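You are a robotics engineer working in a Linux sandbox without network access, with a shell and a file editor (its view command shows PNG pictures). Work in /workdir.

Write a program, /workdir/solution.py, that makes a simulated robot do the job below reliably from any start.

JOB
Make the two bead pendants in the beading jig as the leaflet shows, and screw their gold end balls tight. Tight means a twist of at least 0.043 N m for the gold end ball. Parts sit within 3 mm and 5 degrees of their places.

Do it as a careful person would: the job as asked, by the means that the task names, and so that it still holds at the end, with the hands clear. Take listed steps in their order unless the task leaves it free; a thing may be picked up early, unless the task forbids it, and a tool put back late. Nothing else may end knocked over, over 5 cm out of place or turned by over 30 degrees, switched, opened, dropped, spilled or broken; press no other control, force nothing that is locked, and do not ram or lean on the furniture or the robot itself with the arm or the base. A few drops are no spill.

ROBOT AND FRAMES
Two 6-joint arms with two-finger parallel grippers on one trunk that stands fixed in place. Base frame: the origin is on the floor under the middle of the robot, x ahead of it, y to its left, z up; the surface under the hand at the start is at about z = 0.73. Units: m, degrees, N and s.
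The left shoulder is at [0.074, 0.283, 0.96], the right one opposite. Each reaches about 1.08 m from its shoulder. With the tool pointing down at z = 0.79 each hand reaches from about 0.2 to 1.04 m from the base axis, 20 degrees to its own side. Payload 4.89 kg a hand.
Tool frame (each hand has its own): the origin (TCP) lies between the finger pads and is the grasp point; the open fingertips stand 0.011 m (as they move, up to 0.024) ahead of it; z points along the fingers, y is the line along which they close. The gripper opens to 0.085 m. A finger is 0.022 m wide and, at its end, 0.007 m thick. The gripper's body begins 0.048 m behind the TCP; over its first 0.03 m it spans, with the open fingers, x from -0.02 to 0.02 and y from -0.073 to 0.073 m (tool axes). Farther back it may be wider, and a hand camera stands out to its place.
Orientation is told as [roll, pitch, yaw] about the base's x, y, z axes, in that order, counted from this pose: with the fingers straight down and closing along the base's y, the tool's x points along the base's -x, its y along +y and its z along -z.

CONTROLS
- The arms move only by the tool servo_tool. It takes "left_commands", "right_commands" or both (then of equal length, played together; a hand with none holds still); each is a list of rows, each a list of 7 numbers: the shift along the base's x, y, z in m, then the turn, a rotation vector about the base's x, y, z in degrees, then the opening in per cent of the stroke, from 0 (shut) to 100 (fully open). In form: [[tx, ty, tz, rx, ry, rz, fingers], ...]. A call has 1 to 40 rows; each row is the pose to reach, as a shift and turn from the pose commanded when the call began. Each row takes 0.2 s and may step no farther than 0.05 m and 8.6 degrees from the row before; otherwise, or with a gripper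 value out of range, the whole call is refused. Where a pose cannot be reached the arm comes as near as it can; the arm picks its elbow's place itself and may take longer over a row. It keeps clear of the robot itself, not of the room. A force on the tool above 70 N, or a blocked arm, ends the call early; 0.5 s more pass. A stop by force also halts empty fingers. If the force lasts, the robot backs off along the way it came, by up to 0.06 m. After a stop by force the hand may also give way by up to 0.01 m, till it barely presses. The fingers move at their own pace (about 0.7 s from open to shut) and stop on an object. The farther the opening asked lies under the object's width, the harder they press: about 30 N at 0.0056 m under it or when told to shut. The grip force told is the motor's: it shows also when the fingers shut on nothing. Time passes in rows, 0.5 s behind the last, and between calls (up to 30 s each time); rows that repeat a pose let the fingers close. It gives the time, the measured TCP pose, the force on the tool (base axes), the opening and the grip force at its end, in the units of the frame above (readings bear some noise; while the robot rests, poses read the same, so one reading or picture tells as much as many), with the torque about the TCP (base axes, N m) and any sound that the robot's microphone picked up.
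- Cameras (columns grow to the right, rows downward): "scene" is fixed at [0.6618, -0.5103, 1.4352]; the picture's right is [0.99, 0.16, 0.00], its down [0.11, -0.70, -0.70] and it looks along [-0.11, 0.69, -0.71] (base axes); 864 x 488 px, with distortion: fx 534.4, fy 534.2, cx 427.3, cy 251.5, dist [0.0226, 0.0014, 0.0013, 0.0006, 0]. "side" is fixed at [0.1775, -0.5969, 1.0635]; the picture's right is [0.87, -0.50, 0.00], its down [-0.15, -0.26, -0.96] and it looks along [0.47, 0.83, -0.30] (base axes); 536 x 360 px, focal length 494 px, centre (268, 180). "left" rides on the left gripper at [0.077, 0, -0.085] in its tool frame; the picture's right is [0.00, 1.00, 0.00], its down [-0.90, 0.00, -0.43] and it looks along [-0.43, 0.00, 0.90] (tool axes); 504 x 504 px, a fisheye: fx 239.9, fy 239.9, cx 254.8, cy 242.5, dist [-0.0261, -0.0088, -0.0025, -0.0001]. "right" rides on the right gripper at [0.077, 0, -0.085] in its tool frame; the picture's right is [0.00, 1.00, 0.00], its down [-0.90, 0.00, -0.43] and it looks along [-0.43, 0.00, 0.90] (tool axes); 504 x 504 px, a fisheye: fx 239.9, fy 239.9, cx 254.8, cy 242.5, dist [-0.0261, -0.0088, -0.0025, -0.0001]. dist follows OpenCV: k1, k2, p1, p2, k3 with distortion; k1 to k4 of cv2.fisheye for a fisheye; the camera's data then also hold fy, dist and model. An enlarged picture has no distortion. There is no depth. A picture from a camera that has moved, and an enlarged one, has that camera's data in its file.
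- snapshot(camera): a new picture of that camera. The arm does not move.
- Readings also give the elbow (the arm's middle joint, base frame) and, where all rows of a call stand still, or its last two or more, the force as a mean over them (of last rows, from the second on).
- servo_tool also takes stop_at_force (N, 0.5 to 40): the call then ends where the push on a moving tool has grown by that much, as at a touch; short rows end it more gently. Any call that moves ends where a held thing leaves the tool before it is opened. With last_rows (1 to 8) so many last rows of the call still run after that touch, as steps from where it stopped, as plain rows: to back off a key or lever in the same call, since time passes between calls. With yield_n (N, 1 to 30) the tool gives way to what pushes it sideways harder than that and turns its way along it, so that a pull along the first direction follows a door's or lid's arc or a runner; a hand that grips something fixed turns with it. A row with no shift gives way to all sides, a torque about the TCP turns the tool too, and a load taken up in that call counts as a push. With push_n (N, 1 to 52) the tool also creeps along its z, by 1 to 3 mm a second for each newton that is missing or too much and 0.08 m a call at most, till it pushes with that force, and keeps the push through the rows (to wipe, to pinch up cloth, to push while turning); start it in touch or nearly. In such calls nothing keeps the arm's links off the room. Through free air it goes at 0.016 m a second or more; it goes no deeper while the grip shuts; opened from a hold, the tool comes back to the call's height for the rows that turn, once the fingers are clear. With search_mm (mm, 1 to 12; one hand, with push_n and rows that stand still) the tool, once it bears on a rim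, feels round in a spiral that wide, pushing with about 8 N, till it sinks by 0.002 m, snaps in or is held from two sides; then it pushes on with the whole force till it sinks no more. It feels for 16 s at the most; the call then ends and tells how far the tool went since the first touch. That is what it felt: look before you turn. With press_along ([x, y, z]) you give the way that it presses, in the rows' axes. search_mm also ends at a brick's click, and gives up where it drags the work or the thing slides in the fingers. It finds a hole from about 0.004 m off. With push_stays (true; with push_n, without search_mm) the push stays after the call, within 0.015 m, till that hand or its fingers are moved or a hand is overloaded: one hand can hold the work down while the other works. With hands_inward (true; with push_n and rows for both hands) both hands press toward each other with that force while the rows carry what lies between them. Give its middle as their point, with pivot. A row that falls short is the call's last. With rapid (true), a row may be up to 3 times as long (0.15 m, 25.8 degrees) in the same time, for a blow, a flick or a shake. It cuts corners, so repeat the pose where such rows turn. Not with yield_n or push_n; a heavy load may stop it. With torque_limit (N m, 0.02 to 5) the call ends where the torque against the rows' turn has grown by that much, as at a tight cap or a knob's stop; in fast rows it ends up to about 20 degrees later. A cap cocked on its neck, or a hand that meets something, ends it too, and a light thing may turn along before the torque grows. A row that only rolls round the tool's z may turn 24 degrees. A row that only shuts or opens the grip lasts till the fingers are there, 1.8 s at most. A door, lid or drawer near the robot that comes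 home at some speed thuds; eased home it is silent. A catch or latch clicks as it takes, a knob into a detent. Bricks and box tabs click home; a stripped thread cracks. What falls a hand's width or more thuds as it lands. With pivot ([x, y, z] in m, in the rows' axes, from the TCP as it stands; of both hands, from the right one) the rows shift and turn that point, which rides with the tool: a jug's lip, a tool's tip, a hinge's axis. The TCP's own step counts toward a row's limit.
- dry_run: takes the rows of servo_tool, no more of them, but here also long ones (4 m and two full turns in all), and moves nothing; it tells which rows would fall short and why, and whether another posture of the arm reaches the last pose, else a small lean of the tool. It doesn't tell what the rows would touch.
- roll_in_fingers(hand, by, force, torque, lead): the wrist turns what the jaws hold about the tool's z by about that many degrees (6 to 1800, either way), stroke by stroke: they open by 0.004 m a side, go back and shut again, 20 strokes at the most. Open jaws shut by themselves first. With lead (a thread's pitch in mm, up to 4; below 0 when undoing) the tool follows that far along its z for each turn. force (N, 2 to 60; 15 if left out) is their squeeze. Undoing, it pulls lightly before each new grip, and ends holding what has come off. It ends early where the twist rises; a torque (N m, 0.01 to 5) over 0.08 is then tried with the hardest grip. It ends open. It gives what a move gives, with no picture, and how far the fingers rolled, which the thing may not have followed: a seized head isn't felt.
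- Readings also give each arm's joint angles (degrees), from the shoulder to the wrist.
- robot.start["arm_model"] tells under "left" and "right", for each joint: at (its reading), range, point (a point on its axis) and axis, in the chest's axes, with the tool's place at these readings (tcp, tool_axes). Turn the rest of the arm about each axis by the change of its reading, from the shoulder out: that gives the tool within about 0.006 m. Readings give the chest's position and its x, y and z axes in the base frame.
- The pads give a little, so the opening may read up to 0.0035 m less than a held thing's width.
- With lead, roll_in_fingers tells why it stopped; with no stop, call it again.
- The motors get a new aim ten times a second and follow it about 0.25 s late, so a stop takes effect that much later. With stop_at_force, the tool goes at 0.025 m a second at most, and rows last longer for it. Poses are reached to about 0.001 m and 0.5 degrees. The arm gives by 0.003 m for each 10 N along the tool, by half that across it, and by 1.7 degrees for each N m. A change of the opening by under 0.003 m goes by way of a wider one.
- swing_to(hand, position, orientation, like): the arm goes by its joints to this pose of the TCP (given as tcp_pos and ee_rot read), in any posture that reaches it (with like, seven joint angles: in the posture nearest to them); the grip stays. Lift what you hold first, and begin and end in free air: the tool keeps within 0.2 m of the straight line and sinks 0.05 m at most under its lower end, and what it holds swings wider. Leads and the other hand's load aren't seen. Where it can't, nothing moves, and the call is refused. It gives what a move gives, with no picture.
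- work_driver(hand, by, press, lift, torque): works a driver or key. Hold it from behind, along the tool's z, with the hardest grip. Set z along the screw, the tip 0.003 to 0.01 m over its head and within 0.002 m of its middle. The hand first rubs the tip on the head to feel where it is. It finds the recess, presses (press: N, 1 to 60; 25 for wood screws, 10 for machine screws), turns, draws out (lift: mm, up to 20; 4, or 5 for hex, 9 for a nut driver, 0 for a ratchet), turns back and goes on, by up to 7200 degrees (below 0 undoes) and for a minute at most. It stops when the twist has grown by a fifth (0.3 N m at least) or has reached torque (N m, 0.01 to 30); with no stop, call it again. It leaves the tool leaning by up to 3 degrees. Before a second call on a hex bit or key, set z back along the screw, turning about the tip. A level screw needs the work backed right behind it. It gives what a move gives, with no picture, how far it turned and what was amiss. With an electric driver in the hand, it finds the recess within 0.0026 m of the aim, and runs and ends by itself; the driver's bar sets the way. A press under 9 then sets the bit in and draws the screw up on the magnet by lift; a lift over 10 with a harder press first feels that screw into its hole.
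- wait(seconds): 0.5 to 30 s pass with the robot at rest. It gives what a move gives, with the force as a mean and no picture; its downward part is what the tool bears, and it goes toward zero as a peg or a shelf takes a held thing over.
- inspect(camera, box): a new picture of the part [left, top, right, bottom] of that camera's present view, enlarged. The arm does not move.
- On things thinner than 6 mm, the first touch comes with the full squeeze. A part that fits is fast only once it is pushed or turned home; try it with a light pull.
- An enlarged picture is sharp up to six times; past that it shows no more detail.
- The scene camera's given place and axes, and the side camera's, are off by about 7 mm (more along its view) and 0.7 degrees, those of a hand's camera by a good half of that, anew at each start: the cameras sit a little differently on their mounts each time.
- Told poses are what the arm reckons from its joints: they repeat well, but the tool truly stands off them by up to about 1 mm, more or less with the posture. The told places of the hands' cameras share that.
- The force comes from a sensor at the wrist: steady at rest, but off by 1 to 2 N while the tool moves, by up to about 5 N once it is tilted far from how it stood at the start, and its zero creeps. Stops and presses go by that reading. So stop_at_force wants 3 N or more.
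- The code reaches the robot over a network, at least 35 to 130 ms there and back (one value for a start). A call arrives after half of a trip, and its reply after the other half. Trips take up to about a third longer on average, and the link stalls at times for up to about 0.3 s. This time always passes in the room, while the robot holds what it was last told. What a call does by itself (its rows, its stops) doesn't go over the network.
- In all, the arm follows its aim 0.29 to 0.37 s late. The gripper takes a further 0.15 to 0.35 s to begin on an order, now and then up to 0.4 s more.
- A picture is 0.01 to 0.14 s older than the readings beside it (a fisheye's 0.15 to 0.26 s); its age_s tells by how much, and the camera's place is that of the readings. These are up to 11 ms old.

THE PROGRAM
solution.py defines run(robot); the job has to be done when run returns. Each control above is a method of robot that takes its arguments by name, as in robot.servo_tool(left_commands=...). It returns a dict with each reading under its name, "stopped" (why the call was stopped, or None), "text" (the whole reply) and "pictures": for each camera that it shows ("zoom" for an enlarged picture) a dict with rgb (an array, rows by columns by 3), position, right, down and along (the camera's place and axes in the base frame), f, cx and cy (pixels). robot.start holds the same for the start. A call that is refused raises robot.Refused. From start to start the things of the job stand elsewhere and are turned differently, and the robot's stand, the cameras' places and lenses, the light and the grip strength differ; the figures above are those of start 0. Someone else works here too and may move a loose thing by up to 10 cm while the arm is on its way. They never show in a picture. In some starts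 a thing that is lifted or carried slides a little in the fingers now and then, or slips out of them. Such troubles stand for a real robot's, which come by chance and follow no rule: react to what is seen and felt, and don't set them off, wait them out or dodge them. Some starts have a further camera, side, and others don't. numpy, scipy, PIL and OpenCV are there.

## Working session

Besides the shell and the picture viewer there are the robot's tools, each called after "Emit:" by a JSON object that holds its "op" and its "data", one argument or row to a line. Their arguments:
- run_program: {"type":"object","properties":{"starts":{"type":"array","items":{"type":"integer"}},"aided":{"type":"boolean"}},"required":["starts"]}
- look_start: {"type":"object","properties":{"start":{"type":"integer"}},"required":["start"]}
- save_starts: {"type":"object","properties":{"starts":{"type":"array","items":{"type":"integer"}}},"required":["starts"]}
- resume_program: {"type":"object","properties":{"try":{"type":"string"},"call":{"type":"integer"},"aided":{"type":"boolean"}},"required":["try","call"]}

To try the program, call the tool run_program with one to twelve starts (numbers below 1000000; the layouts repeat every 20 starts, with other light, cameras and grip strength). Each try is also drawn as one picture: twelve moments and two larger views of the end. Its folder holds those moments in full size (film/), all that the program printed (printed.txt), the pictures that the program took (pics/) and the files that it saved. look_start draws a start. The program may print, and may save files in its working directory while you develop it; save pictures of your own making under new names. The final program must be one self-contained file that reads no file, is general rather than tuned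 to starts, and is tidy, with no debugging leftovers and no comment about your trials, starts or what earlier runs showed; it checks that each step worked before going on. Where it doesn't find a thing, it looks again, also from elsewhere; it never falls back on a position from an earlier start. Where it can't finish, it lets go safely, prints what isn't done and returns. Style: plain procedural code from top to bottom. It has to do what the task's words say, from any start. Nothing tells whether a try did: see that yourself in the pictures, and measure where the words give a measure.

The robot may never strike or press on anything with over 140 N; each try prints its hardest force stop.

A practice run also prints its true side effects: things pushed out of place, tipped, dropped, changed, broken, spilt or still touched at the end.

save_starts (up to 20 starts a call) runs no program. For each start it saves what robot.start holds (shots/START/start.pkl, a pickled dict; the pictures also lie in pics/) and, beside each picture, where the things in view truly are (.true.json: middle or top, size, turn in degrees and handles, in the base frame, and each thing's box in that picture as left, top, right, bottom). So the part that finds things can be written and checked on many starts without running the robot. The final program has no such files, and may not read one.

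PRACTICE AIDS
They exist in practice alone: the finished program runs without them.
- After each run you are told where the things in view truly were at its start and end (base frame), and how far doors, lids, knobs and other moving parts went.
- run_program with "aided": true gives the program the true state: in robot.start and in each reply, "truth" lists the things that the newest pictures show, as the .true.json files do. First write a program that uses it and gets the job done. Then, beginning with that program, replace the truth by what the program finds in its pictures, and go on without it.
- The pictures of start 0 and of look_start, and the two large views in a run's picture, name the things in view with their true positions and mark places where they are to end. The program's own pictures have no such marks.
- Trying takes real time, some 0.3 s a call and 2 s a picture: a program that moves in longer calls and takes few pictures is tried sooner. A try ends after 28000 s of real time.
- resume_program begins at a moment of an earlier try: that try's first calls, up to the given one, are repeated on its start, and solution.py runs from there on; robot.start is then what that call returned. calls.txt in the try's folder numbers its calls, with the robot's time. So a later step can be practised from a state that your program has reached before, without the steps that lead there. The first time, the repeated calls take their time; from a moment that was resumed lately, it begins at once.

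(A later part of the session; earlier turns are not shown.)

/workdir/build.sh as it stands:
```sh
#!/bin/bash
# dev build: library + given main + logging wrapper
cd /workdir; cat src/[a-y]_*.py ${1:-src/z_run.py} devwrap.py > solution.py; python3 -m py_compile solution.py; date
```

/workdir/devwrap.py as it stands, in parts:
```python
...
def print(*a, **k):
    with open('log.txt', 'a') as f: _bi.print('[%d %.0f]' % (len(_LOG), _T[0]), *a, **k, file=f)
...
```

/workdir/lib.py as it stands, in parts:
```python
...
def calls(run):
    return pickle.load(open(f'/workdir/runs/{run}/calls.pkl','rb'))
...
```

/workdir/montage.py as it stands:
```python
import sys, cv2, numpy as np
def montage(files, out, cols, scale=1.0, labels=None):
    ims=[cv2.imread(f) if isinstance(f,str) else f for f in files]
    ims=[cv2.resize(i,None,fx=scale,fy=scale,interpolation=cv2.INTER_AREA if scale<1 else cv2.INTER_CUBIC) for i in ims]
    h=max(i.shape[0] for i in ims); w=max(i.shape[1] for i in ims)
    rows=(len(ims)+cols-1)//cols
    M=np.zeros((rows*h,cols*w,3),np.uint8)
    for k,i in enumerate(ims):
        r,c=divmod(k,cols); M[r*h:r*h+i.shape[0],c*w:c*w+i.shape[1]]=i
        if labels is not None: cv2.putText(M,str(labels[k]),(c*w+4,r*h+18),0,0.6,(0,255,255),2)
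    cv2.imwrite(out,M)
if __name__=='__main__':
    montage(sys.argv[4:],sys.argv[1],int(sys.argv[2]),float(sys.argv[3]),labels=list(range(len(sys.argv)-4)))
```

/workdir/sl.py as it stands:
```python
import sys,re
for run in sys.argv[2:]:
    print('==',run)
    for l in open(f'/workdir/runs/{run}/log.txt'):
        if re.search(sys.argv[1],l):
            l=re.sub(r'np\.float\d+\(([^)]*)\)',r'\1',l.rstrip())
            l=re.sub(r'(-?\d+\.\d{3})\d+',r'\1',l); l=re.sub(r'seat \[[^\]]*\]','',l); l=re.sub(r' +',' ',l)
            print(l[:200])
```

Emit:
{"op": "run_program", "data": {
  "starts": [95,96,97,98,99,100,101,114,68,69,70,71]
}}

```text
start 95: the program ran to its end; ended at 730 s after 432 calls; force stops 0; side effects: none; picture: runs/031_start95/film.png
truly, at the start (base frame, m): pendant bar middle [0.822, 0.284, 0.783], turned -116.0 degrees; silver spacer bead middle [0.577, 0.007, 0.735], turned 151.0 degrees; teal barrel bead middle [0.561, 0.302, 0.737], turned 82.0 degrees; cream round bead middle [0.542, 0.049, 0.739], turned 123.0 degrees; teal barrel bead middle [0.618, 0.274, 0.737], turned 113.0 degrees; silver spacer bead middle [0.548, -0.048, 0.735], turned 106.0 degrees; pendant bar middle [0.801, 0.24, 0.783], turned -116.0 degrees; black drum bead middle [0.813, 0.048, 0.736], turned 18.0 degrees; orange round bead middle [0.636, 0.233, 0.738], turned -160.0 degrees; red melon bead middle [0.453, 0.129, 0.739], turned 179.0 degrees; blue barrel bead middle [0.786, -0.025, 0.739], turned 80.0 degrees; gold end ball middle [0.753, 0.365, 0.737], turned 156.0 degrees; gold end ball middle [0.653, -0.011, 0.737], turned -52.0 degrees; green round bead middle [0.713, -0.099, 0.738], turned -90.0 degrees; copper sheet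 middle [0.668, -0.283, 0.747], turned -90.0 degrees; plate rest middle [0.718, -0.283, 0.738], turned -90.0 degrees
truly, at the end (base frame, m): pendant bar middle [0.738, 0.133, 0.79], turned -94.0 degrees; silver spacer bead middle [0.738, 0.133, 0.768], turned 154.0 degrees; teal barrel bead middle [0.738, 0.133, 0.78], turned 78.0 degrees; cream round bead middle [0.738, 0.133, 0.796], turned 118.0 degrees; teal barrel bead middle [0.738, 0.133, 0.812], turned 109.0 degrees; silver spacer bead middle [0.738, 0.133, 0.824], turned 102.0 degrees; pendant bar middle [0.738, 0.061, 0.79], turned -94.0 degrees; black drum bead middle [0.738, 0.061, 0.769], turned -7.0 degrees; orange round bead middle [0.738, 0.061, 0.784], turned -134.0 degrees; red melon bead middle [0.738, 0.061, 0.801], turned 175.0 degrees; blue barrel bead middle [0.738, 0.061, 0.82], turned 75.0 degrees; gold end ball middle [0.738, 0.133, 0.837], turned 157.0 degrees; gold end ball middle [0.738, 0.061, 0.837], turned -56.0 degrees; brass thumb nut middle [0.643, -0.463, 0.738], turned -90.0 degrees; copper sheet middle [0.668, -0.283, 0.747], turned -90.0 degrees; purple barrel bead middle [0.643, 0.168, 0.737], turned -90.0 degrees
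Both pendants are made and their end balls are tight.

start 96: the program ran to its end; ended at 713 s after 438 calls; force stops 0; side effects: none; picture: runs/031_start96/film.png
truly, at the start (base frame, m): pendant bar middle [0.612, 0.276, 0.783], turned -84.0 degrees; silver spacer bead middle [0.783, -0.189, 0.735], turned -50.0 degrees; teal barrel bead middle [0.687, 0.264, 0.737], turned 5.0 degrees; cream round bead middle [0.519, -0.043, 0.739], turned 10.0 degrees; teal barrel bead middle [0.443, 0.026, 0.737], turned 18.0 degrees; silver spacer bead middle [0.52, -0.131, 0.735], turned 12.0 degrees; pendant bar middle [0.617, 0.228, 0.783], turned -84.0 degrees; black drum bead middle [0.567, 0.026, 0.736], turned 37.0 degrees; orange round bead middle [0.508, 0.13, 0.738], turned 91.0 degrees; red melon bead middle [0.684, 0.218, 0.739], turned 157.0 degrees; blue barrel bead middle [0.661, -0.047, 0.739], turned 56.0 degrees; gold end ball middle [0.591, -0.032, 0.737], turned -98.0 degrees; gold end ball middle [0.534, 0.066, 0.737], turned 145.0 degrees; green round bead middle [0.613, -0.099, 0.738], turned -90.0 degrees; findings block middle [0.614, 0.252, 0.741], turned -84.0 degrees; copper sheet middle [0.568, -0.283, 0.747], turned -90.0 degrees
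truly, at the end (base frame, m): pendant bar middle [0.638, 0.06, 0.79], turned -94.0 degrees; silver spacer bead middle [0.638, 0.133, 0.768], turned -55.0 degrees; teal barrel bead middle [0.638, 0.132, 0.78], turned -49.0 degrees; cream round bead middle [0.637, 0.133, 0.796], turned 7.0 degrees; teal barrel bead middle [0.638, 0.132, 0.812], turned 16.0 degrees; silver spacer bead middle [0.638, 0.133, 0.824], turned 9.0 degrees; pendant bar middle [0.638, 0.132, 0.79], turned -94.0 degrees; black drum bead middle [0.638, 0.06, 0.769], turned 33.0 degrees; orange round bead middle [0.638, 0.06, 0.784], turned 87.0 degrees; red melon bead middle [0.638, 0.061, 0.801], turned 153.0 degrees; blue barrel bead middle [0.637, 0.06, 0.82], turned 52.0 degrees; gold end ball middle [0.638, 0.132, 0.837], turned -102.0 degrees; gold end ball middle [0.638, 0.06, 0.837], turned 142.0 degrees; brass thumb nut middle [0.543, -0.463, 0.738], turned -90.0 degrees; copper sheet middle [0.568, -0.283, 0.747], turned -90.0 degrees; findings block middle [0.614, 0.252, 0.741], turned -84.0 degrees
Both pendants are made and their end balls are tight.

start 97: the program ran to its end; ended at 726 s after 441 calls; force stops 0; side effects: none; picture: runs/031_start97/film.png
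truly, at the start (base frame, m): pendant bar middle [0.732, 0.299, 0.783], turned -95.0 degrees; silver spacer bead middle [0.587, -0.058, 0.735], turned -35.0 degrees; teal barrel bead middle [0.596, 0.301, 0.737], turned -154.0 degrees; cream round bead middle [0.581, 0.059, 0.739], turned -142.0 degrees; teal barrel bead middle [0.493, 0.258, 0.737], turned 158.0 degrees; silver spacer bead middle [0.488, -0.008, 0.735], turned -43.0 degrees; pendant bar middle [0.728, 0.251, 0.783], turned -95.0 degrees; black drum bead middle [0.7, 0.019, 0.736], turned -7.0 degrees; orange round bead middle [0.599, 0.356, 0.738], turned 128.0 degrees; red melon bead middle [0.672, 0.376, 0.739], turned 173.0 degrees; blue barrel bead middle [0.644, 0.061, 0.739], turned -148.0 degrees; gold end ball middle [0.552, 0.329, 0.737], turned -54.0 degrees; gold end ball middle [0.713, 0.091, 0.737], turned 31.0 degrees; green round bead middle [0.613, 0.001, 0.738], turned -90.0 degrees; bead pattern card middle [0.733, 0.544, 0.856], turned -60.0 degrees; copper sheet middle [0.568, -0.183, 0.747], turned -90.0 degrees
truly, at the end (base frame, m): pendant bar middle [0.638, 0.161, 0.79], turned -94.0 degrees; silver spacer bead middle [0.638, 0.233, 0.824], turned -36.0 degrees; teal barrel bead middle [0.638, 0.233, 0.812], turned -116.0 degrees; cream round bead middle [0.639, 0.233, 0.796], turned -145.0 degrees; teal barrel bead middle [0.638, 0.233, 0.78], turned 154.0 degrees; silver spacer bead middle [0.638, 0.232, 0.768], turned -46.0 degrees; pendant bar middle [0.638, 0.233, 0.79], turned -94.0 degrees; black drum bead middle [0.638, 0.16, 0.769], turned -12.0 degrees; orange round bead middle [0.638, 0.161, 0.784], turned 123.0 degrees; red melon bead middle [0.638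, 0.161, 0.801], turned 168.0 degrees; blue barrel bead middle [0.638, 0.161, 0.82], turned -156.0 degrees; gold end ball middle [0.638, 0.161, 0.837], turned -58.0 degrees; gold end ball middle [0.638, 0.233, 0.837], turned 27.0 degrees; brass thumb nut middle [0.543, -0.363, 0.738], turned -90.0 degrees; purple barrel bead middle [0.543, 0.268, 0.737], turned -90.0 degrees; sixteen millimetre punch middle [0.604, -0.559, 0.765], turned -90.0 degrees
Both pendants are made and their end balls are tight.

start 98: the program ran to its end; ended at 756 s after 449 calls; force stops 0; side effects: none; picture: runs/031_start98/film.png
truly, at the start (base frame, m): pendant bar middle [0.782, 0.316, 0.783], turned -95.0 degrees; silver spacer bead middle [0.59, 0.024, 0.735], turned -68.0 degrees; teal barrel bead middle [0.516, 0.189, 0.737], turned 116.0 degrees; cream round bead middle [0.66, -0.08, 0.739], turned -144.0 degrees; teal barrel bead middle [0.671, 0.31, 0.737], turned 157.0 degrees; silver spacer bead middle [0.786, 0.089, 0.735], turned 35.0 degrees; pendant bar middle [0.778, 0.268, 0.783], turned -95.0 degrees; black drum bead middle [0.601, -0.155, 0.736], turned 103.0 degrees; orange round bead middle [0.713, 0.367, 0.738], turned 64.0 degrees; red melon bead middle [0.583, 0.374, 0.739], turned 155.0 degrees; blue barrel bead middle [0.815, -0.1, 0.739], turned -5.0 degrees; gold end ball middle [0.721, 0.438, 0.737], turned -2.0 degrees; gold end ball middle [0.643, 0.021, 0.737], turned 154.0 degrees; green round bead middle [0.713, -0.099, 0.738], turned -90.0 degrees; copper sheet middle [0.668, -0.283, 0.747], turned -90.0 degrees; plate rest middle [0.718, -0.283, 0.738], turned -90.0 degrees
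truly, at the end (base frame, m): pendant bar middle [0.738, 0.132, 0.79], turned -94.0 degrees; silver spacer bead middle [0.738, 0.132, 0.824], turned -71.0 degrees; teal barrel bead middle [0.738, 0.132, 0.78], turned 112.0 degrees; cream round bead middle [0.738, 0.132, 0.796], turned -148.0 degrees; teal barrel bead middle [0.738, 0.132, 0.812], turned 154.0 degrees; silver spacer bead middle [0.738, 0.132, 0.768], turned 31.0 degrees; pendant bar middle [0.738, 0.06, 0.79], turned -94.0 degrees; black drum bead middle [0.738, 0.06, 0.769], turned 100.0 degrees; orange round bead middle [0.737, 0.061, 0.784], turned 61.0 degrees; red melon bead middle [0.738, 0.06, 0.801], turned 152.0 degrees; blue barrel bead middle [0.738, 0.061, 0.82], turned -9.0 degrees; gold end ball middle [0.738, 0.132, 0.837], turned -6.0 degrees; gold end ball middle [0.738, 0.06, 0.837], turned 156.0 degrees; brass thumb nut middle [0.643, -0.463, 0.738], turned -90.0 degrees; copper sheet middle [0.668, -0.283, 0.747], turned -90.0 degrees; purple barrel bead middle [0.643, 0.168, 0.737], turned -90.0 degrees
Both pendants are made and their end balls are tight.

start 99: the program ran to its end; ended at 749 s after 444 calls; force stops 0; side effects: none; picture: runs/031_start99/film.png
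truly, at the start (base frame, m): pendant bar middle [0.739, 0.272, 0.783], turned -92.0 degrees; silver spacer bead middle [0.538, -0.131, 0.735], turned -69.0 degrees; teal barrel bead middle [0.805, 0.289, 0.737], turned 43.0 degrees; cream round bead middle [0.813, 0.194, 0.739], turned 171.0 degrees; teal barrel bead middle [0.566, 0.182, 0.737], turned -129.0 degrees; silver spacer bead middle [0.51, -0.094, 0.735], turned 54.0 degrees; pendant bar middle [0.738, 0.224, 0.783], turned -92.0 degrees; black drum bead middle [0.837, -0.038, 0.736], turned 157.0 degrees; orange round bead middle [0.623, 0.09, 0.738], turned 162.0 degrees; red melon bead middle [0.621, 0.33, 0.739], turned 110.0 degrees; blue barrel bead middle [0.817, -0.143, 0.739], turned -121.0 degrees; gold end ball middle [0.673, 0.248, 0.737], turned 76.0 degrees; gold end ball middle [0.585, 0.068, 0.737], turned -18.0 degrees; findings block middle [0.739, 0.248, 0.741], turned -92.0 degrees; green round bead middle [0.713, -0.099, 0.738], turned -90.0 degrees; purple barrel bead middle [0.643, 0.168, 0.737], turned -90.0 degrees
truly, at the end (base frame, m): pendant bar middle [0.738, 0.132, 0.79], turned -94.0 degrees; silver spacer bead middle [0.738, 0.132, 0.768], turned -70.0 degrees; teal barrel bead middle [0.738, 0.133, 0.812], turned 39.0 degrees; cream round bead middle [0.738, 0.132, 0.796], turned 166.0 degrees; teal barrel bead middle [0.738, 0.132, 0.78], turned -133.0 degrees; silver spacer bead middle [0.738, 0.133, 0.824], turned 50.0 degrees; pendant bar middle [0.738, 0.061, 0.79], turned -94.0 degrees; black drum bead middle [0.738, 0.06, 0.769], turned 150.0 degrees; orange round bead middle [0.738, 0.06, 0.784], turned 149.0 degrees; red melon bead middle [0.738,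 0.06, 0.801], turned 106.0 degrees; blue barrel bead middle [0.738, 0.06, 0.82], turned -126.0 degrees; gold end ball middle [0.738, 0.132, 0.837], turned 71.0 degrees; gold end ball middle [0.738, 0.061, 0.837], turned -27.0 degrees; brass thumb nut middle [0.643, -0.463, 0.738], turned -90.0 degrees; copper sheet middle [0.668, -0.283, 0.747], turned -90.0 degrees; purple barrel bead middle [0.643, 0.168, 0.737], turned -90.0 degrees
Both pendants are made and their end balls are tight.

start 100: the program ran to its end; ended at 740 s after 461 calls; force stops 0; side effects: none; picture: runs/031_start100/film.png
truly, at the start (base frame, m): pendant bar middle [0.568, 0.293, 0.783], turned -68.0 degrees; silver spacer bead middle [0.476, -0.187, 0.735], turned -58.0 degrees; teal barrel bead middle [0.503, 0.104, 0.737], turned -83.0 degrees; cream round bead middle [0.685, -0.174, 0.739], turned -122.0 degrees; teal barrel bead middle [0.741, -0.01, 0.737], turned 67.0 degrees; silver spacer bead middle [0.525, -0.137, 0.735], turned -70.0 degrees; pendant bar middle [0.586, 0.248, 0.783], turned -68.0 degrees; black drum bead middle [0.549, -0.068, 0.736], turned -148.0 degrees; orange round bead middle [0.707, 0.177, 0.738], turned -69.0 degrees; red melon bead middle [0.66, 0.317, 0.739], turned 92.0 degrees; blue barrel bead middle [0.67, -0.044, 0.739], turned 106.0 degrees; gold end ball middle [0.549, 0.119, 0.737], turned -76.0 degrees; gold end ball middle [0.453, -0.105, 0.737], turned 60.0 degrees; green round bead middle [0.613, -0.099, 0.738], turned -90.0 degrees; copper sheet middle [0.568, -0.283, 0.747], turned -90.0 degrees; plate rest middle [0.618, -0.283, 0.738], turned -90.0 degrees
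truly, at the end (base frame, m): pendant bar middle [0.638, 0.06, 0.79], turned -94.0 degrees; silver spacer bead middle [0.638, 0.132, 0.768], turned -63.0 degrees; teal barrel bead middle [0.638, 0.132, 0.78], turned -87.0 degrees; cream round bead middle [0.638, 0.133, 0.796], turned -125.0 degrees; teal barrel bead middle [0.638, 0.132, 0.812], turned 63.0 degrees; silver spacer bead middle [0.639, 0.133, 0.824], turned -73.0 degrees; pendant bar middle [0.638, 0.132, 0.79], turned -94.0 degrees; black drum bead middle [0.638, 0.06, 0.769], turned -152.0 degrees; orange round bead middle [0.638, 0.06, 0.784], turned -73.0 degrees; red melon bead middle [0.639, 0.06, 0.801], turned 88.0 degrees; blue barrel bead middle [0.639, 0.06, 0.82], turned 103.0 degrees; gold end ball middle [0.638, 0.132, 0.837], turned -79.0 degrees; gold end ball middle [0.638, 0.06, 0.837], turned 58.0 degrees; brass thumb nut middle [0.543, -0.463, 0.738], turned -90.0 degrees; findings block middle [0.577, 0.27, 0.741], turned -68.0 degrees; copper sheet middle [0.568, -0.283, 0.747], turned -90.0 degrees
Both pendants are made and their end balls are tight.

start 101: the program ran to its end; ended at 945 s after 657 calls; force stops 0; side effects: none; picture: runs/031_start101/film.png
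truly, at the start (base frame, m): pendant bar middle [0.683, 0.339, 0.783], turned -103.0 degrees; silver spacer bead middle [0.555, 0.051, 0.735], turned 33.0 degrees; teal barrel bead middle [0.631, 0.22, 0.737], turned 61.0 degrees; cream round bead middle [0.538, -0.03, 0.739], turned -143.0 degrees; teal barrel bead middle [0.402, 0.234, 0.737], turned -13.0 degrees; silver spacer bead middle [0.506, 0.059, 0.735], turned -74.0 degrees; pendant bar middle [0.673, 0.292, 0.783], turned -103.0 degrees; black drum bead middle [0.567, -0.178, 0.736], turned -129.0 degrees; orange round bead middle [0.513, 0.016, 0.738], turned 10.0 degrees; red melon bead middle [0.479, -0.038, 0.739], turned -165.0 degrees; blue barrel bead middle [0.639, -0.158, 0.739], turned -127.0 degrees; gold end ball middle [0.614, -0.037, 0.737], turned -92.0 degrees; gold end ball middle [0.592, 0.153, 0.737], turned -88.0 degrees; green round bead middle [0.613, -0.098, 0.738], turned -90.0 degrees; copper sheet middle [0.568, -0.283, 0.747], turned -90.0 degrees; guide plate middle [0.668, -0.283, 0.751], turned -90.0 degrees
truly, at the end (base frame, m): pendant bar middle [0.638, 0.133, 0.79], turned -94.0 degrees; silver spacer bead middle [0.638, 0.132, 0.768], turned 29.0 degrees; teal barrel bead middle [0.638, 0.132, 0.78], turned 87.0 degrees; cream round bead middle [0.638, 0.133, 0.796], turned -168.0 degrees; teal barrel bead middle [0.638, 0.133, 0.812], turned -17.0 degrees; silver spacer bead middle [0.638, 0.133, 0.824], turned -73.0 degrees; pendant bar middle [0.638, 0.061, 0.79], turned -94.0 degrees; black drum bead middle [0.638, 0.06, 0.769], turned -133.0 degrees; orange round bead middle [0.638, 0.061, 0.784], turned 47.0 degrees; red melon bead middle [0.638,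 0.061, 0.801], turned -169.0 degrees; blue barrel bead middle [0.638, 0.061, 0.82], turned -102.0 degrees; gold end ball middle [0.638, 0.133, 0.837], turned -95.0 degrees; gold end ball middle [0.638, 0.061, 0.837], turned -95.0 degrees; brass thumb nut middle [0.543, -0.462, 0.738], turned -90.0 degrees; copper sheet middle [0.568, -0.283, 0.747], turned -90.0 degrees; purple barrel bead middle [0.543, 0.169, 0.737], turned -90.0 degrees
Both pendants are made and their end balls are tight.

start 114: the program ran to its end; ended at 758 s after 467 calls; force stops 0; side effects: none; picture: runs/031_start114/film.png
truly, at the start (base frame, m): pendant bar middle [0.81, 0.28, 0.783], turned -104.0 degrees; silver spacer bead middle [0.843, -0.03, 0.735], turned 88.0 degrees; teal barrel bead middle [0.778, 0.427, 0.737], turned -170.0 degrees; cream round bead middle [0.658, -0.057, 0.739], turned 83.0 degrees; teal barrel bead middle [0.634, 0.12, 0.737], turned -19.0 degrees; silver spacer bead middle [0.799, -0.081, 0.735], turned 142.0 degrees; pendant bar middle [0.798, 0.234, 0.783], turned -104.0 degrees; black drum bead middle [0.833, -0.192, 0.736], turned -87.0 degrees; orange round bead middle [0.671, 0.276, 0.738], turned -83.0 degrees; red melon bead middle [0.593, 0.333, 0.739], turned 122.0 degrees; blue barrel bead middle [0.837, 0.083, 0.739], turned 130.0 degrees; gold end ball middle [0.662, 0.203, 0.737], turned -36.0 degrees; gold end ball middle [0.684, -0.146, 0.737], turned 37.0 degrees; copper sheet middle [0.668, -0.283, 0.747], turned -90.0 degrees; green round bead middle [0.713, -0.098, 0.738], turned -90.0 degrees; purple barrel bead middle [0.643, 0.169, 0.737], turned -90.0 degrees
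truly, at the end (base frame, m): pendant bar middle [0.738, 0.133, 0.79], turned -94.0 degrees; silver spacer bead middle [0.738, 0.133, 0.824], turned 83.0 degrees; teal barrel bead middle [0.738, 0.133, 0.812], turned -170.0 degrees; cream round bead middle [0.738, 0.133, 0.796], turned 79.0 degrees; teal barrel bead middle [0.738, 0.133, 0.78], turned -24.0 degrees; silver spacer bead middle [0.738, 0.133, 0.768], turned 141.0 degrees; pendant bar middle [0.738, 0.061, 0.79], turned -94.0 degrees; black drum bead middle [0.737, 0.061, 0.769], turned -91.0 degrees; orange round bead middle [0.738, 0.061, 0.784], turned -64.0 degrees; red melon bead middle [0.737, 0.061, 0.801], turned 116.0 degrees; blue barrel bead middle [0.738, 0.061, 0.82], turned 85.0 degrees; gold end ball middle [0.738, 0.133, 0.837], turned -67.0 degrees; gold end ball middle [0.738, 0.061, 0.837], turned 32.0 degrees; brass thumb nut middle [0.643, -0.462, 0.738], turned -90.0 degrees; copper sheet middle [0.668, -0.283, 0.747], turned -90.0 degrees; purple barrel bead middle [0.643, 0.169, 0.737], turned -90.0 degrees
Both pendants are made and their end balls are tight.

start 68: the program ran to its end; ended at 708 s after 470 calls; force stops 0; side effects: none; picture: runs/031_start68/film.png
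truly, at the start (base frame, m): pendant bar middle [0.668, 0.317, 0.783], turned -118.0 degrees; silver spacer bead middle [0.561, 0.121, 0.735], turned -156.0 degrees; teal barrel bead middle [0.433, 0.13, 0.737], turned -107.0 degrees; cream round bead middle [0.678, -0.175, 0.739], turned 41.0 degrees; teal barrel bead middle [0.484, 0.171, 0.737], turned -96.0 degrees; silver spacer bead middle [0.657, -0.067, 0.735], turned 139.0 degrees; pendant bar middle [0.645, 0.275, 0.783], turned -118.0 degrees; black drum bead middle [0.501, -0.14, 0.736], turned 148.0 degrees; orange round bead middle [0.592, -0.046, 0.738], turned 165.0 degrees; red melon bead middle [0.761, 0.315, 0.739], turned 112.0 degrees; blue barrel bead middle [0.742, -0.103, 0.739], turned 98.0 degrees; gold end ball middle [0.586, 0.198, 0.737], turned -122.0 degrees; gold end ball middle [0.717, -0.061, 0.737], turned -40.0 degrees; green round bead middle [0.613, -0.099, 0.738], turned -90.0 degrees; guide plate middle [0.668, -0.283, 0.751], turned -90.0 degrees; copper sheet middle [0.568, -0.283, 0.747], turned -90.0 degrees
truly, at the end (base frame, m): pendant bar middle [0.638, 0.132, 0.79], turned -94.0 degrees; silver spacer bead middle [0.638, 0.132, 0.768], turned -160.0 degrees; teal barrel bead middle [0.638, 0.133, 0.78], turned -115.0 degrees; cream round bead middle [0.638, 0.132, 0.796], turned 38.0 degrees; teal barrel bead middle [0.638, 0.132, 0.812], turned -100.0 degrees; silver spacer bead middle [0.638, 0.133, 0.824], turned 135.0 degrees; pendant bar middle [0.638, 0.06, 0.79], turned -94.0 degrees; black drum bead middle [0.638, 0.06, 0.769], turned 144.0 degrees; orange round bead middle [0.638, 0.06, 0.784], turned 156.0 degrees; red melon bead middle [0.638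, 0.061, 0.801], turned 108.0 degrees; blue barrel bead middle [0.638, 0.06, 0.82], turned 108.0 degrees; gold end ball middle [0.638, 0.06, 0.837], turned -115.0 degrees; gold end ball middle [0.638, 0.132, 0.837], turned -44.0 degrees; brass thumb nut middle [0.543, -0.463, 0.738], turned -90.0 degrees; copper sheet middle [0.568, -0.283, 0.747], turned -90.0 degrees; findings block middle [0.656, 0.296, 0.741], turned -118.0 degrees
Both pendants are made and their end balls are tight.

start 69: the program ran to its end; ended at 690 s after 443 calls; force stops 0; side effects: none; picture: runs/031_start69/film.png
truly, at the start (base frame, m): pendant bar middle [0.661, 0.293, 0.783], turned -101.0 degrees; silver spacer bead middle [0.684, -0.172, 0.735], turned 71.0 degrees; teal barrel bead middle [0.604, 0.372, 0.737], turned 172.0 degrees; cream round bead middle [0.542, -0.043, 0.739], turned -96.0 degrees; teal barrel bead middle [0.515, 0.094, 0.737], turned -58.0 degrees; silver spacer bead middle [0.727, 0.017, 0.735], turned 179.0 degrees; pendant bar middle [0.652, 0.246, 0.783], turned -101.0 degrees; black drum bead middle [0.648, -0.079, 0.736], turned 169.0 degrees; orange round bead middle [0.592, 0.289, 0.738], turned -62.0 degrees; red melon bead middle [0.705, 0.138, 0.739], turned 106.0 degrees; blue barrel bead middle [0.378, 0.111, 0.739], turned 156.0 degrees; gold end ball middle [0.728, 0.22, 0.737], turned 77.0 degrees; gold end ball middle [0.647, -0.022, 0.737], turned -128.0 degrees; green round bead middle [0.613, -0.099, 0.738], turned -90.0 degrees; bead pattern card middle [0.866, 0.48, 0.856], turned -82.0 degrees; findings block middle [0.656, 0.269, 0.741], turned -101.0 degrees
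truly, at the end (base frame, m): pendant bar middle [0.638, 0.133, 0.79], turned -94.0 degrees; silver spacer bead middle [0.638, 0.133, 0.768], turned 61.0 degrees; teal barrel bead middle [0.638, 0.133, 0.78], turned 167.0 degrees; cream round bead middle [0.638, 0.133, 0.796], turned -103.0 degrees; teal barrel bead middle [0.638, 0.133, 0.812], turned -65.0 degrees; silver spacer bead middle [0.638, 0.133, 0.824], turned 173.0 degrees; pendant bar middle [0.638, 0.061, 0.79], turned -94.0 degrees; black drum bead middle [0.638, 0.06, 0.769], turned 164.0 degrees; orange round bead middle [0.638, 0.061, 0.784], turned -69.0 degrees; red melon bead middle [0.638, 0.06, 0.801], turned 104.0 degrees; blue barrel bead middle [0.638, 0.06, 0.82], turned 153.0 degrees; gold end ball middle [0.638, 0.061, 0.837], turned 77.0 degrees; gold end ball middle [0.638, 0.133, 0.837], turned -97.0 degrees; brass thumb nut middle [0.543, -0.463, 0.738], turned -90.0 degrees; copper sheet middle [0.568, -0.283, 0.747], turned -90.0 degrees; purple barrel bead middle [0.543, 0.168, 0.737], turned -90.0 degrees
Both pendants are made and their end balls are tight.

start 70: the program ran to its end; ended at 993 s after 541 calls; force stops 0; side effects: none; picture: runs/031_start70/film.png
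truly, at the start (base frame, m): pendant bar middle [0.715, 0.286, 0.783], turned -86.0 degrees; silver spacer bead middle [0.704, 0.132, 0.735], turned 110.0 degrees; teal barrel bead middle [0.528, 0.21, 0.737], turned -73.0 degrees; cream round bead middle [0.545, -0.015, 0.739], turned 114.0 degrees; teal barrel bead middle [0.59, 0.26, 0.737], turned -173.0 degrees; silver spacer bead middle [0.676, -0.021, 0.735], turned 7.0 degrees; pendant bar middle [0.719, 0.238, 0.783], turned -86.0 degrees; black drum bead middle [0.629, 0.205, 0.736], turned -146.0 degrees; orange round bead middle [0.47, 0.192, 0.738], turned -95.0 degrees; red melon bead middle [0.47, 0.273, 0.739], turned -73.0 degrees; blue barrel bead middle [0.538, 0.071, 0.739], turned -148.0 degrees; gold end ball middle [0.63, 0.274, 0.737], turned -2.0 degrees; gold end ball middle [0.478, 0.018, 0.737], turned 124.0 degrees; green round bead middle [0.613, -0.099, 0.738], turned -90.0 degrees; bead pattern card middle [0.792, 0.43, 0.856], turned -96.0 degrees; copper sheet middle [0.568, -0.283, 0.747], turned -90.0 degrees
truly, at the end (base frame, m): pendant bar middle [0.638, 0.132, 0.79], turned -94.0 degrees; silver spacer bead middle [0.638, 0.133, 0.768], turned 108.0 degrees; teal barrel bead middle [0.638, 0.133, 0.812], turned -47.0 degrees; cream round bead middle [0.638, 0.132, 0.796], turned 110.0 degrees; teal barrel bead middle [0.638, 0.133, 0.78], turned -176.0 degrees; silver spacer bead middle [0.638, 0.133, 0.824], turned 18.0 degrees; pendant bar middle [0.638, 0.06, 0.79], turned -94.0 degrees; black drum bead middle [0.638, 0.061, 0.769], turned 140.0 degrees; orange round bead middle [0.638, 0.06, 0.784], turned -100.0 degrees; red melon bead middle [0.638, 0.06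, 0.801], turned -77.0 degrees; blue barrel bead middle [0.638, 0.061, 0.82], turned -153.0 degrees; gold end ball middle [0.638, 0.132, 0.837], turned -18.0 degrees; gold end ball middle [0.638, 0.06, 0.837], turned 119.0 degrees; brass thumb nut middle [0.543, -0.463, 0.738], turned -90.0 degrees; copper sheet middle [0.568, -0.283, 0.747], turned -90.0 degrees; purple barrel bead middle [0.543, 0.168, 0.737], turned -90.0 degrees
Both pendants are made and their end balls are tight.

start 71: the program ran to its end; ended at 679 s after 430 calls; force stops 0; side effects: none; picture: runs/031_start71/film.png
truly, at the start (base frame, m): pendant bar middle [0.65, 0.269, 0.783], turned -91.0 degrees; silver spacer bead middle [0.483, 0.037, 0.735], turned 53.0 degrees; teal barrel bead middle [0.477, 0.184, 0.737], turned 159.0 degrees; cream round bead middle [0.524, 0.014, 0.739], turned 128.0 degrees; teal barrel bead middle [0.622, 0.332, 0.737], turned 44.0 degrees; silver spacer bead middle [0.738, 0.077, 0.735], turned 17.0 degrees; pendant bar middle [0.649, 0.221, 0.783], turned -91.0 degrees; black drum bead middle [0.593, -0.142, 0.736], turned 126.0 degrees; orange round bead middle [0.525, 0.082, 0.738], turned -9.0 degrees; red melon bead middle [0.713, 0.284, 0.739], turned -57.0 degrees; blue barrel bead middle [0.643, -0.153, 0.739], turned -15.0 degrees; gold end ball middle [0.474, 0.1, 0.737], turned -159.0 degrees; gold end ball middle [0.701, -0.026, 0.737], turned -52.0 degrees; green round bead middle [0.613, -0.099, 0.738], turned -90.0 degrees; guide plate middle [0.668, -0.283, 0.751], turned -90.0 degrees; copper sheet middle [0.568, -0.283, 0.747], turned -90.0 degrees
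truly, at the end (base frame, m): pendant bar middle [0.638, 0.133, 0.79], turned -94.0 degrees; silver spacer bead middle [0.638, 0.132, 0.768], turned 50.0 degrees; teal barrel bead middle [0.639, 0.133, 0.78], turned 154.0 degrees; cream round bead middle [0.638, 0.132, 0.796], turned 125.0 degrees; teal barrel bead middle [0.638, 0.133, 0.812], turned 29.0 degrees; silver spacer bead middle [0.638, 0.133, 0.824], turned -16.0 degrees; pendant bar middle [0.638, 0.061, 0.79], turned -94.0 degrees; black drum bead middle [0.638, 0.06, 0.769], turned 108.0 degrees; orange round bead middle [0.638, 0.061, 0.784], turned -13.0 degrees; red melon bead middle [0.638, 0.061, 0.801], turned -60.0 degrees; blue barrel bead middle [0.638, 0.061, 0.82], turned -19.0 degrees; gold end ball middle [0.638, 0.133, 0.837], turned -162.0 degrees; gold end ball middle [0.638, 0.061, 0.837], turned -48.0 degrees; brass thumb nut middle [0.543, -0.463, 0.738], turned -90.0 degrees; copper sheet middle [0.568, -0.283, 0.747], turned -90.0 degrees; purple barrel bead middle [0.543, 0.168, 0.737], turned -90.0 degrees
Both pendants are made and their end balls are tight.
```

```bash
cd /workdir; ls runs/031_start101; head -c 900 runs/031_start101/calls.txt; echo; for r in runs/031_*; do echo $r $(grep -ci 'left the tool' $r/calls.txt) $(grep -ci 'thud' $r/calls.txt) $(wc -l < $r/calls.txt); done; python3 - <<'E'
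from lib import *
for run in sorted(os.path.basename(d) for d in glob.glob('runs/026_*')+glob.glob('runs/030_*')):
    L=calls(run)
    T=[c['reply']['truth'] for c in L if c['reply'].get('truth')][-1]
    print(run,[(t['name'][:5],t['yaw'],t['tilt']) for t in T if t['name'] in('pendant bar',)], 'max tilt of beads',max(t['tilt'] for t in T if t['name'][-4:] in('bead','ball') and t['centre'][2]>0.76), [(t['name'],t['yaw']) for t in T if 'jig' in t['name']])
E
```

```text
calls.txt
film
film.png
pics
printed.txt
solution.py
1 3.1 s servo_tool
2 5.8 s servo_tool
3 5.9 s snapshot
4 8.2 s servo_tool
5 8.2 s inspect
6 11.2 s servo_tool
7 11.2 s inspect
8 14.1 s servo_tool
9 14.2 s inspect
10 15.9 s servo_tool
11 16.0 s inspect
12 18.9 s servo_tool
13 18.9 s inspect
14 27.2 s servo_tool
15 31.3 s servo_tool
16 31.4 s snapshot
17 33.7 s servo_tool
18 33.8 s inspect
19 36.7 s servo_tool
20 36.8 s inspect
21 39.7 s servo_tool
22 39.8 s inspect
23 41.5 s servo_tool
24 41.6 s inspect
25 44.5 s servo_tool
26 44.5 s inspect
27 55.2 s servo_tool
28 57.9 s servo_tool
29 58.0 s snapshot
30 58.3 s inspect
31 58.9 s inspect
32 60.1 s inspect
33 60.3 s inspect
34 60.5 s inspect
35 60.7 s inspect
36 60.9 s inspect
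37 61.1 s inspect
38 61.3 s inspect
39 61.5 s inspect
40 61.6 s inspect
41 61.8 s inspect
42 64.6 s servo_tool
43 64.7 s snapshot
44 65.4 s inspect
45 65.6 s inspect
46 65.8 s inspect
47 66.0 s inspect
48 66.2 s ins
runs/031_start100 0 0 461
runs/031_start101 0 0 657
runs/031_start114 0 0 467
runs/031_start68 0 0 470
runs/031_start69 0 0 443
runs/031_start70 0 0 541
runs/031_start71 0 0 430
runs/031_start95 0 0 432
runs/031_start96 0 0 438
runs/031_start97 0 0 441
runs/031_start98 0 0 449
runs/031_start99 0 0 444
026_start64 [('penda', -94.0, 0), ('penda', -94.0, 0)] max tilt of beads 0 []
026_start65 [('penda', -94.0, 0), ('penda', -94.0, 0)] max tilt of beads 0 []
026_start66 [('penda', -94.0, 0), ('penda', -94.0, 0)] max tilt of beads 0 []
026_start67 [('penda', -94.0, 0), ('penda', -94.0, 0)] max tilt of beads 0 []
026_start75 [('penda', -94.0, 0), ('penda', -94.0, 0)] max tilt of beads 0 []
026_start76 [('penda', -94.0, 0), ('penda', -94.0, 0)] max tilt of beads 0 []
026_start77 [('penda', -94.0, 0), ('penda', -94.0, 0)] max tilt of beads 0 []
026_start78 [('penda', -94.0, 0), ('penda', -94.0, 0)] max tilt of beads 0 []
026_start79 [('penda', -94.0, 0), ('penda', -94.0, 0)] max tilt of beads 0 []
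026_start80 [('penda', -94.0, 0), ('penda', -94.0, 0)] max tilt of beads 0 []
026_start81 [('penda', -94.0, 0), ('penda', -94.0, 0)] max tilt of beads 0 []
026_start94 [('penda', -94.0, 0), ('penda', -94.0, 0)] max tilt of beads 0 []
030_start60 [('penda', -94.0, 0), ('penda', -94.0, 0)] max tilt of beads 180 []
030_start63 [('penda', -94.0, 0), ('penda', -94.0, 0)] max tilt of beads 180 []
030_start66 [('penda', -94.0, 0), ('penda', -94.0, 0)] max tilt of beads 180 []
030_start74 [('penda', -94.0, 0), ('penda', -94.0, 0)] max tilt of beads 180 []
```

View /workdir/runs/031_start101/film.png

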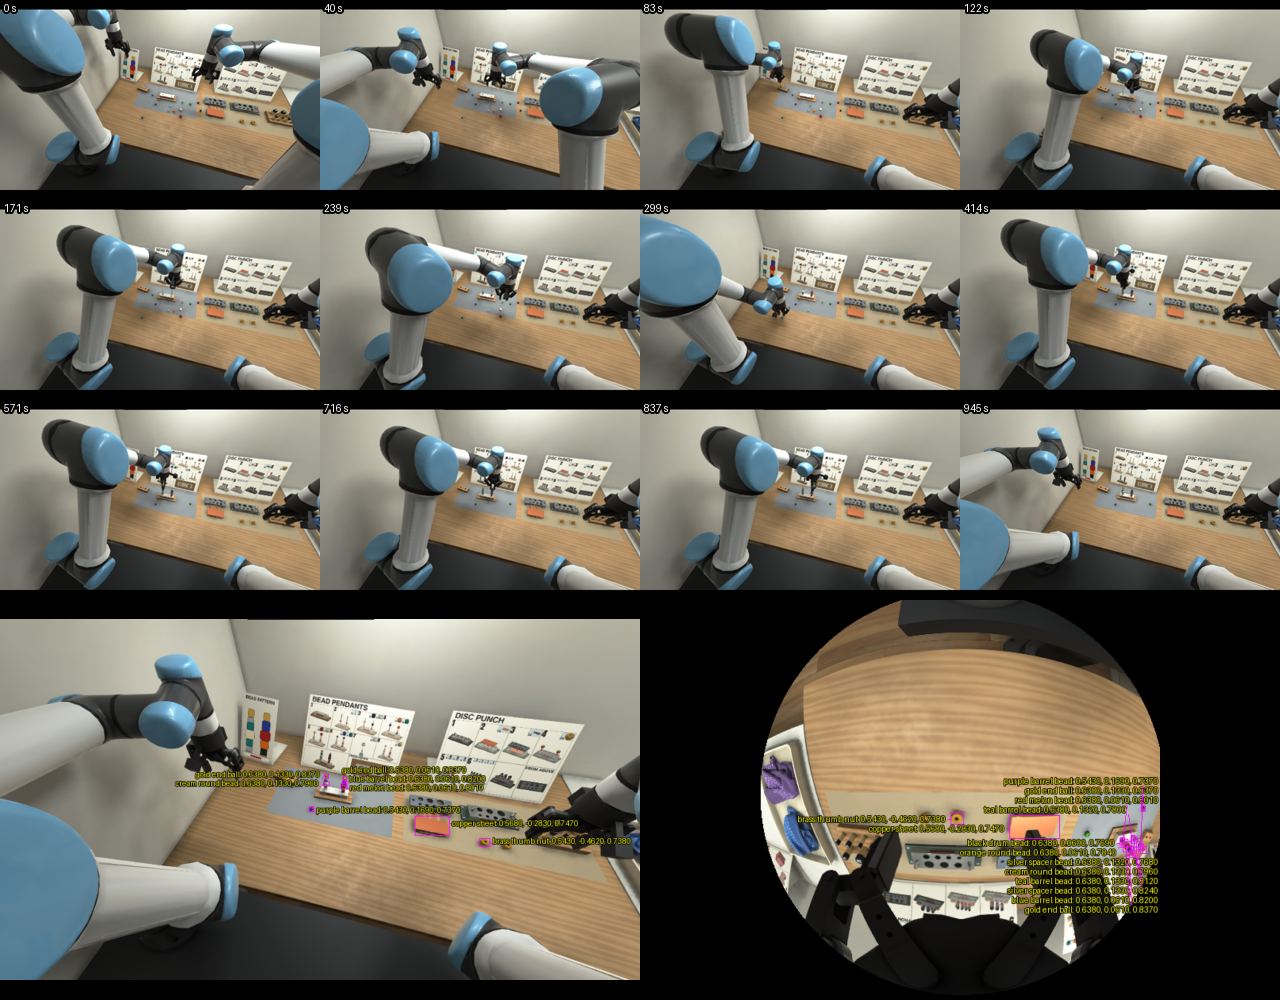

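```bash
cd /workdir; ./build.sh; cat odd.sh; for r in 031_start101 031_start70 031_start95; do echo $r; awk '{printf "%s", ($4=="servo_tool"?"m":($4=="inspect"?"i":($4=="snapshot"?"S":"w")))}' runs/$r/calls.txt | fold -w 160; echo; done
```

```text
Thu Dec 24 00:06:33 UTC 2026
#!/bin/bash
# unusual events of the given runs
cd /workdir; python3 sl.py 'RESET|Stopped|Both|NOT THERE|BLOCKED|EMPTY|LOW LOOK|Traceback|Error|in place.*False|SLID|LOST|MISSED|NO TOUCH|BALL GONE|NO JIG|heard|study' $(cd runs; ls -d $1) | grep -v 'heard: \(tick\|click\)' | cut -c1-${2:-150}
031_start101
mmSmimimimimimmSmimimimimimmSiiiiiiiiiiiimSiiiiiiiiiimSiiimSiimimmmimmimmimmmmmimimmmimmimmimmmmmimiSmmimmmimmimmmmmmimiSiiiimmimmmimmimmmmmmimiSimmimmmimmimmmm
mmimiSmmimmmimmimmmmmmimiSmmimmmimmimmmmmmimiSmmimmmimmimmmmmmimiSmmimmmimmimmmmmmimiSimmimmmimmimmmmmmimiSmmimmmimmimmmmmmimiSmmimmmimmimmmmmmmmmmmmmmmmmmmmmmm
mmmmmmmmmmwwwwmmwwwwmwwwwmwwwwmwwwwmwwwwmwwwwmwwwwmwwwwmwwwwmwwwwmwwwwmwwwwmwwwwmwwwwmwwwwmmmmmmwwwwmmwwwwmwwwwmwwwwmwwwwmwwwwmmimimmmmmmmmmmmiSmmimmmimmimmmmmm
mmmmmmmmmmmmmmmmmmmmmmmmmmmwwwwmmwwwwmwwwwmwwwwmwwwwmwwwwmwwwwmwwwwmwwwwmwwwwmwwwwmwwwwmwwwwmwwwwmwwwwmwwwwmmmmmmwwwwmmwwwwmwwwwmwwwwmwwwwmwwwwmwwwwmwwwwmwwwwmw
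wwwmwwwwmwwwwmmim
031_start70
mmSmimimimimimmSmimimimimimmSiiiiiiiiiiiimSiiiiiiiiimSiiiimSiimimmmimmimmimmmmmimimmmimmmimSiiiiiiiiiiimSmSmSmmmmmmSmSmSmmmmmmSmSmSmmmmmmSmSmSmmmmmmSmSmSmmmmmmS
mSmSmmmmmmimmmimmimmimmmmimmmmimmmmimmmmmimiSmmimmmimmimmmmmmimiSmmimmmimmimmmmmmimiSmmimmmimmimmmmmmimiSmmimmmimmimmmmmmimiSmmimmmimmimmmmmmimiSmmimmmimmimmmmm
mimiSmmimmmimmimmmmmmimiSmmimmmimmimmmmmmimiSmmimmmimmimmmmmmimiSmmimSiiiiiiimiSmmimmmimmimmmmmmmmmmmmmmmmmmmmmmmmmmmmmmmmmwwwwmmwwwwmwwwwmwwwwmwwwwmmimiSmmimmm
immimmmmmmmmmmmmmmmmmmmmmmmmmmmmmmmmmwwwwmmwwwwmwwwwmwwwwmmim
031_start95
mmSmimimimimimmSmimimimimimmSiiiiiiiiiiiimSiiiiiiiiiimSiiiiimSmimmmimmimmimmmmmimimmmimmimmimmmmmimiSmmimSimiSmmimmmimmimmmmmmimiSmmimmmimmimmmmmmimiSmmimmmimmi
mmmmmmimiSmmimmmimmimmmmmmimiSmmimmmimmimmmmmmimiSmmimmmimmimmmmmmimiSmmimmmimmimmmmmmimiSmmimmmimmimmmmmmimiSmmimmmimmimmmmmmimiSimmimmmimmimmmmmmmmmmmmmmmmmmm
mmmmmmmmmmmmmmwwwwmmwwwwmwwwwmwwwwmmimiSmmimmmimmimmmmmmmmmmmmmmmmmmmmmmmmmmmmmmmmmwwwwmmwwwwmwwwwmwwwwmwwwwmmim
```

Emit:
{"op": "run_program", "data": {
  "starts": [101,70],
  "aided": true
}}

```text
start 101: the program ran to its end; ended at 770 s after 493 calls; force stops 0; side effects: none; picture: runs/032_start101/film.png
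truly, at the start (base frame, m): pendant bar middle [0.683, 0.339, 0.783], turned -103.0 degrees; silver spacer bead middle [0.555, 0.051, 0.735], turned 33.0 degrees; teal barrel bead middle [0.631, 0.22, 0.737], turned 61.0 degrees; cream round bead middle [0.538, -0.03, 0.739], turned -143.0 degrees; teal barrel bead middle [0.402, 0.234, 0.737], turned -13.0 degrees; silver spacer bead middle [0.506, 0.059, 0.735], turned -74.0 degrees; pendant bar middle [0.673, 0.292, 0.783], turned -103.0 degrees; black drum bead middle [0.567, -0.178, 0.736], turned -129.0 degrees; orange round bead middle [0.513, 0.016, 0.738], turned 10.0 degrees; red melon bead middle [0.479, -0.038, 0.739], turned -165.0 degrees; blue barrel bead middle [0.639, -0.158, 0.739], turned -127.0 degrees; gold end ball middle [0.614, -0.037, 0.737], turned -92.0 degrees; gold end ball middle [0.592, 0.153, 0.737], turned -88.0 degrees; green round bead middle [0.613, -0.098, 0.738], turned -90.0 degrees; copper sheet middle [0.568, -0.283, 0.747], turned -90.0 degrees; guide plate middle [0.668, -0.283, 0.751], turned -90.0 degrees
truly, at the end (base frame, m): pendant bar middle [0.638, 0.132, 0.79], turned -94.0 degrees; silver spacer bead middle [0.638, 0.132, 0.768], turned 29.0 degrees; teal barrel bead middle [0.638, 0.133, 0.78], turned 87.0 degrees; cream round bead middle [0.639, 0.132, 0.796], turned -147.0 degrees; teal barrel bead middle [0.638, 0.132, 0.812], turned -18.0 degrees; silver spacer bead middle [0.638, 0.133, 0.824], turned -69.0 degrees; pendant bar middle [0.638, 0.061, 0.79], turned -94.0 degrees; black drum bead middle [0.638, 0.061, 0.769], turned -132.0 degrees; orange round bead middle [0.638, 0.061, 0.784], turned 47.0 degrees; red melon bead middle [0.638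, 0.06, 0.801], turned -168.0 degrees; blue barrel bead middle [0.638, 0.061, 0.82], turned -102.0 degrees; gold end ball middle [0.638, 0.132, 0.837], turned -95.0 degrees; gold end ball middle [0.638, 0.061, 0.837], turned -95.0 degrees; brass thumb nut middle [0.543, -0.462, 0.738], turned -90.0 degrees; copper sheet middle [0.568, -0.283, 0.747], turned -90.0 degrees; purple barrel bead middle [0.543, 0.169, 0.737], turned -90.0 degrees

start 70: the program ran to its end; ended at 663 s after 419 calls; force stops 0; side effects: none; picture: runs/032_start70/film.png
truly, at the start (base frame, m): pendant bar middle [0.715, 0.286, 0.783], turned -86.0 degrees; silver spacer bead middle [0.704, 0.132, 0.735], turned 110.0 degrees; teal barrel bead middle [0.528, 0.21, 0.737], turned -73.0 degrees; cream round bead middle [0.545, -0.015, 0.739], turned 114.0 degrees; teal barrel bead middle [0.59, 0.26, 0.737], turned -173.0 degrees; silver spacer bead middle [0.676, -0.021, 0.735], turned 7.0 degrees; pendant bar middle [0.719, 0.238, 0.783], turned -86.0 degrees; black drum bead middle [0.629, 0.205, 0.736], turned -146.0 degrees; orange round bead middle [0.47, 0.192, 0.738], turned -95.0 degrees; red melon bead middle [0.47, 0.273, 0.739], turned -73.0 degrees; blue barrel bead middle [0.538, 0.071, 0.739], turned -148.0 degrees; gold end ball middle [0.63, 0.274, 0.737], turned -2.0 degrees; gold end ball middle [0.478, 0.018, 0.737], turned 124.0 degrees; green round bead middle [0.613, -0.099, 0.738], turned -90.0 degrees; bead pattern card middle [0.792, 0.43, 0.856], turned -96.0 degrees; copper sheet middle [0.568, -0.283, 0.747], turned -90.0 degrees
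truly, at the end (base frame, m): pendant bar middle [0.638, 0.06, 0.79], turned -94.0 degrees; silver spacer bead middle [0.638, 0.132, 0.768], turned 107.0 degrees; teal barrel bead middle [0.639, 0.133, 0.812], turned -47.0 degrees; cream round bead middle [0.638, 0.132, 0.796], turned 109.0 degrees; teal barrel bead middle [0.638, 0.132, 0.78], turned -177.0 degrees; silver spacer bead middle [0.638, 0.132, 0.824], turned 18.0 degrees; pendant bar middle [0.638, 0.132, 0.79], turned -94.0 degrees; black drum bead middle [0.637, 0.06, 0.769], turned 141.0 degrees; orange round bead middle [0.638, 0.06, 0.784], turned -99.0 degrees; red melon bead middle [0.638, 0.06, 0.801], turned -75.0 degrees; blue barrel bead middle [0.638, 0.06, 0.82], turned -153.0 degrees; gold end ball middle [0.638, 0.132, 0.837], turned -6.0 degrees; gold end ball middle [0.638, 0.06, 0.837], turned 119.0 degrees; brass thumb nut middle [0.543, -0.463, 0.738], turned -90.0 degrees; copper sheet middle [0.568, -0.283, 0.747], turned -90.0 degrees; purple barrel bead middle [0.543, 0.168, 0.737], turned -90.0 degrees
```

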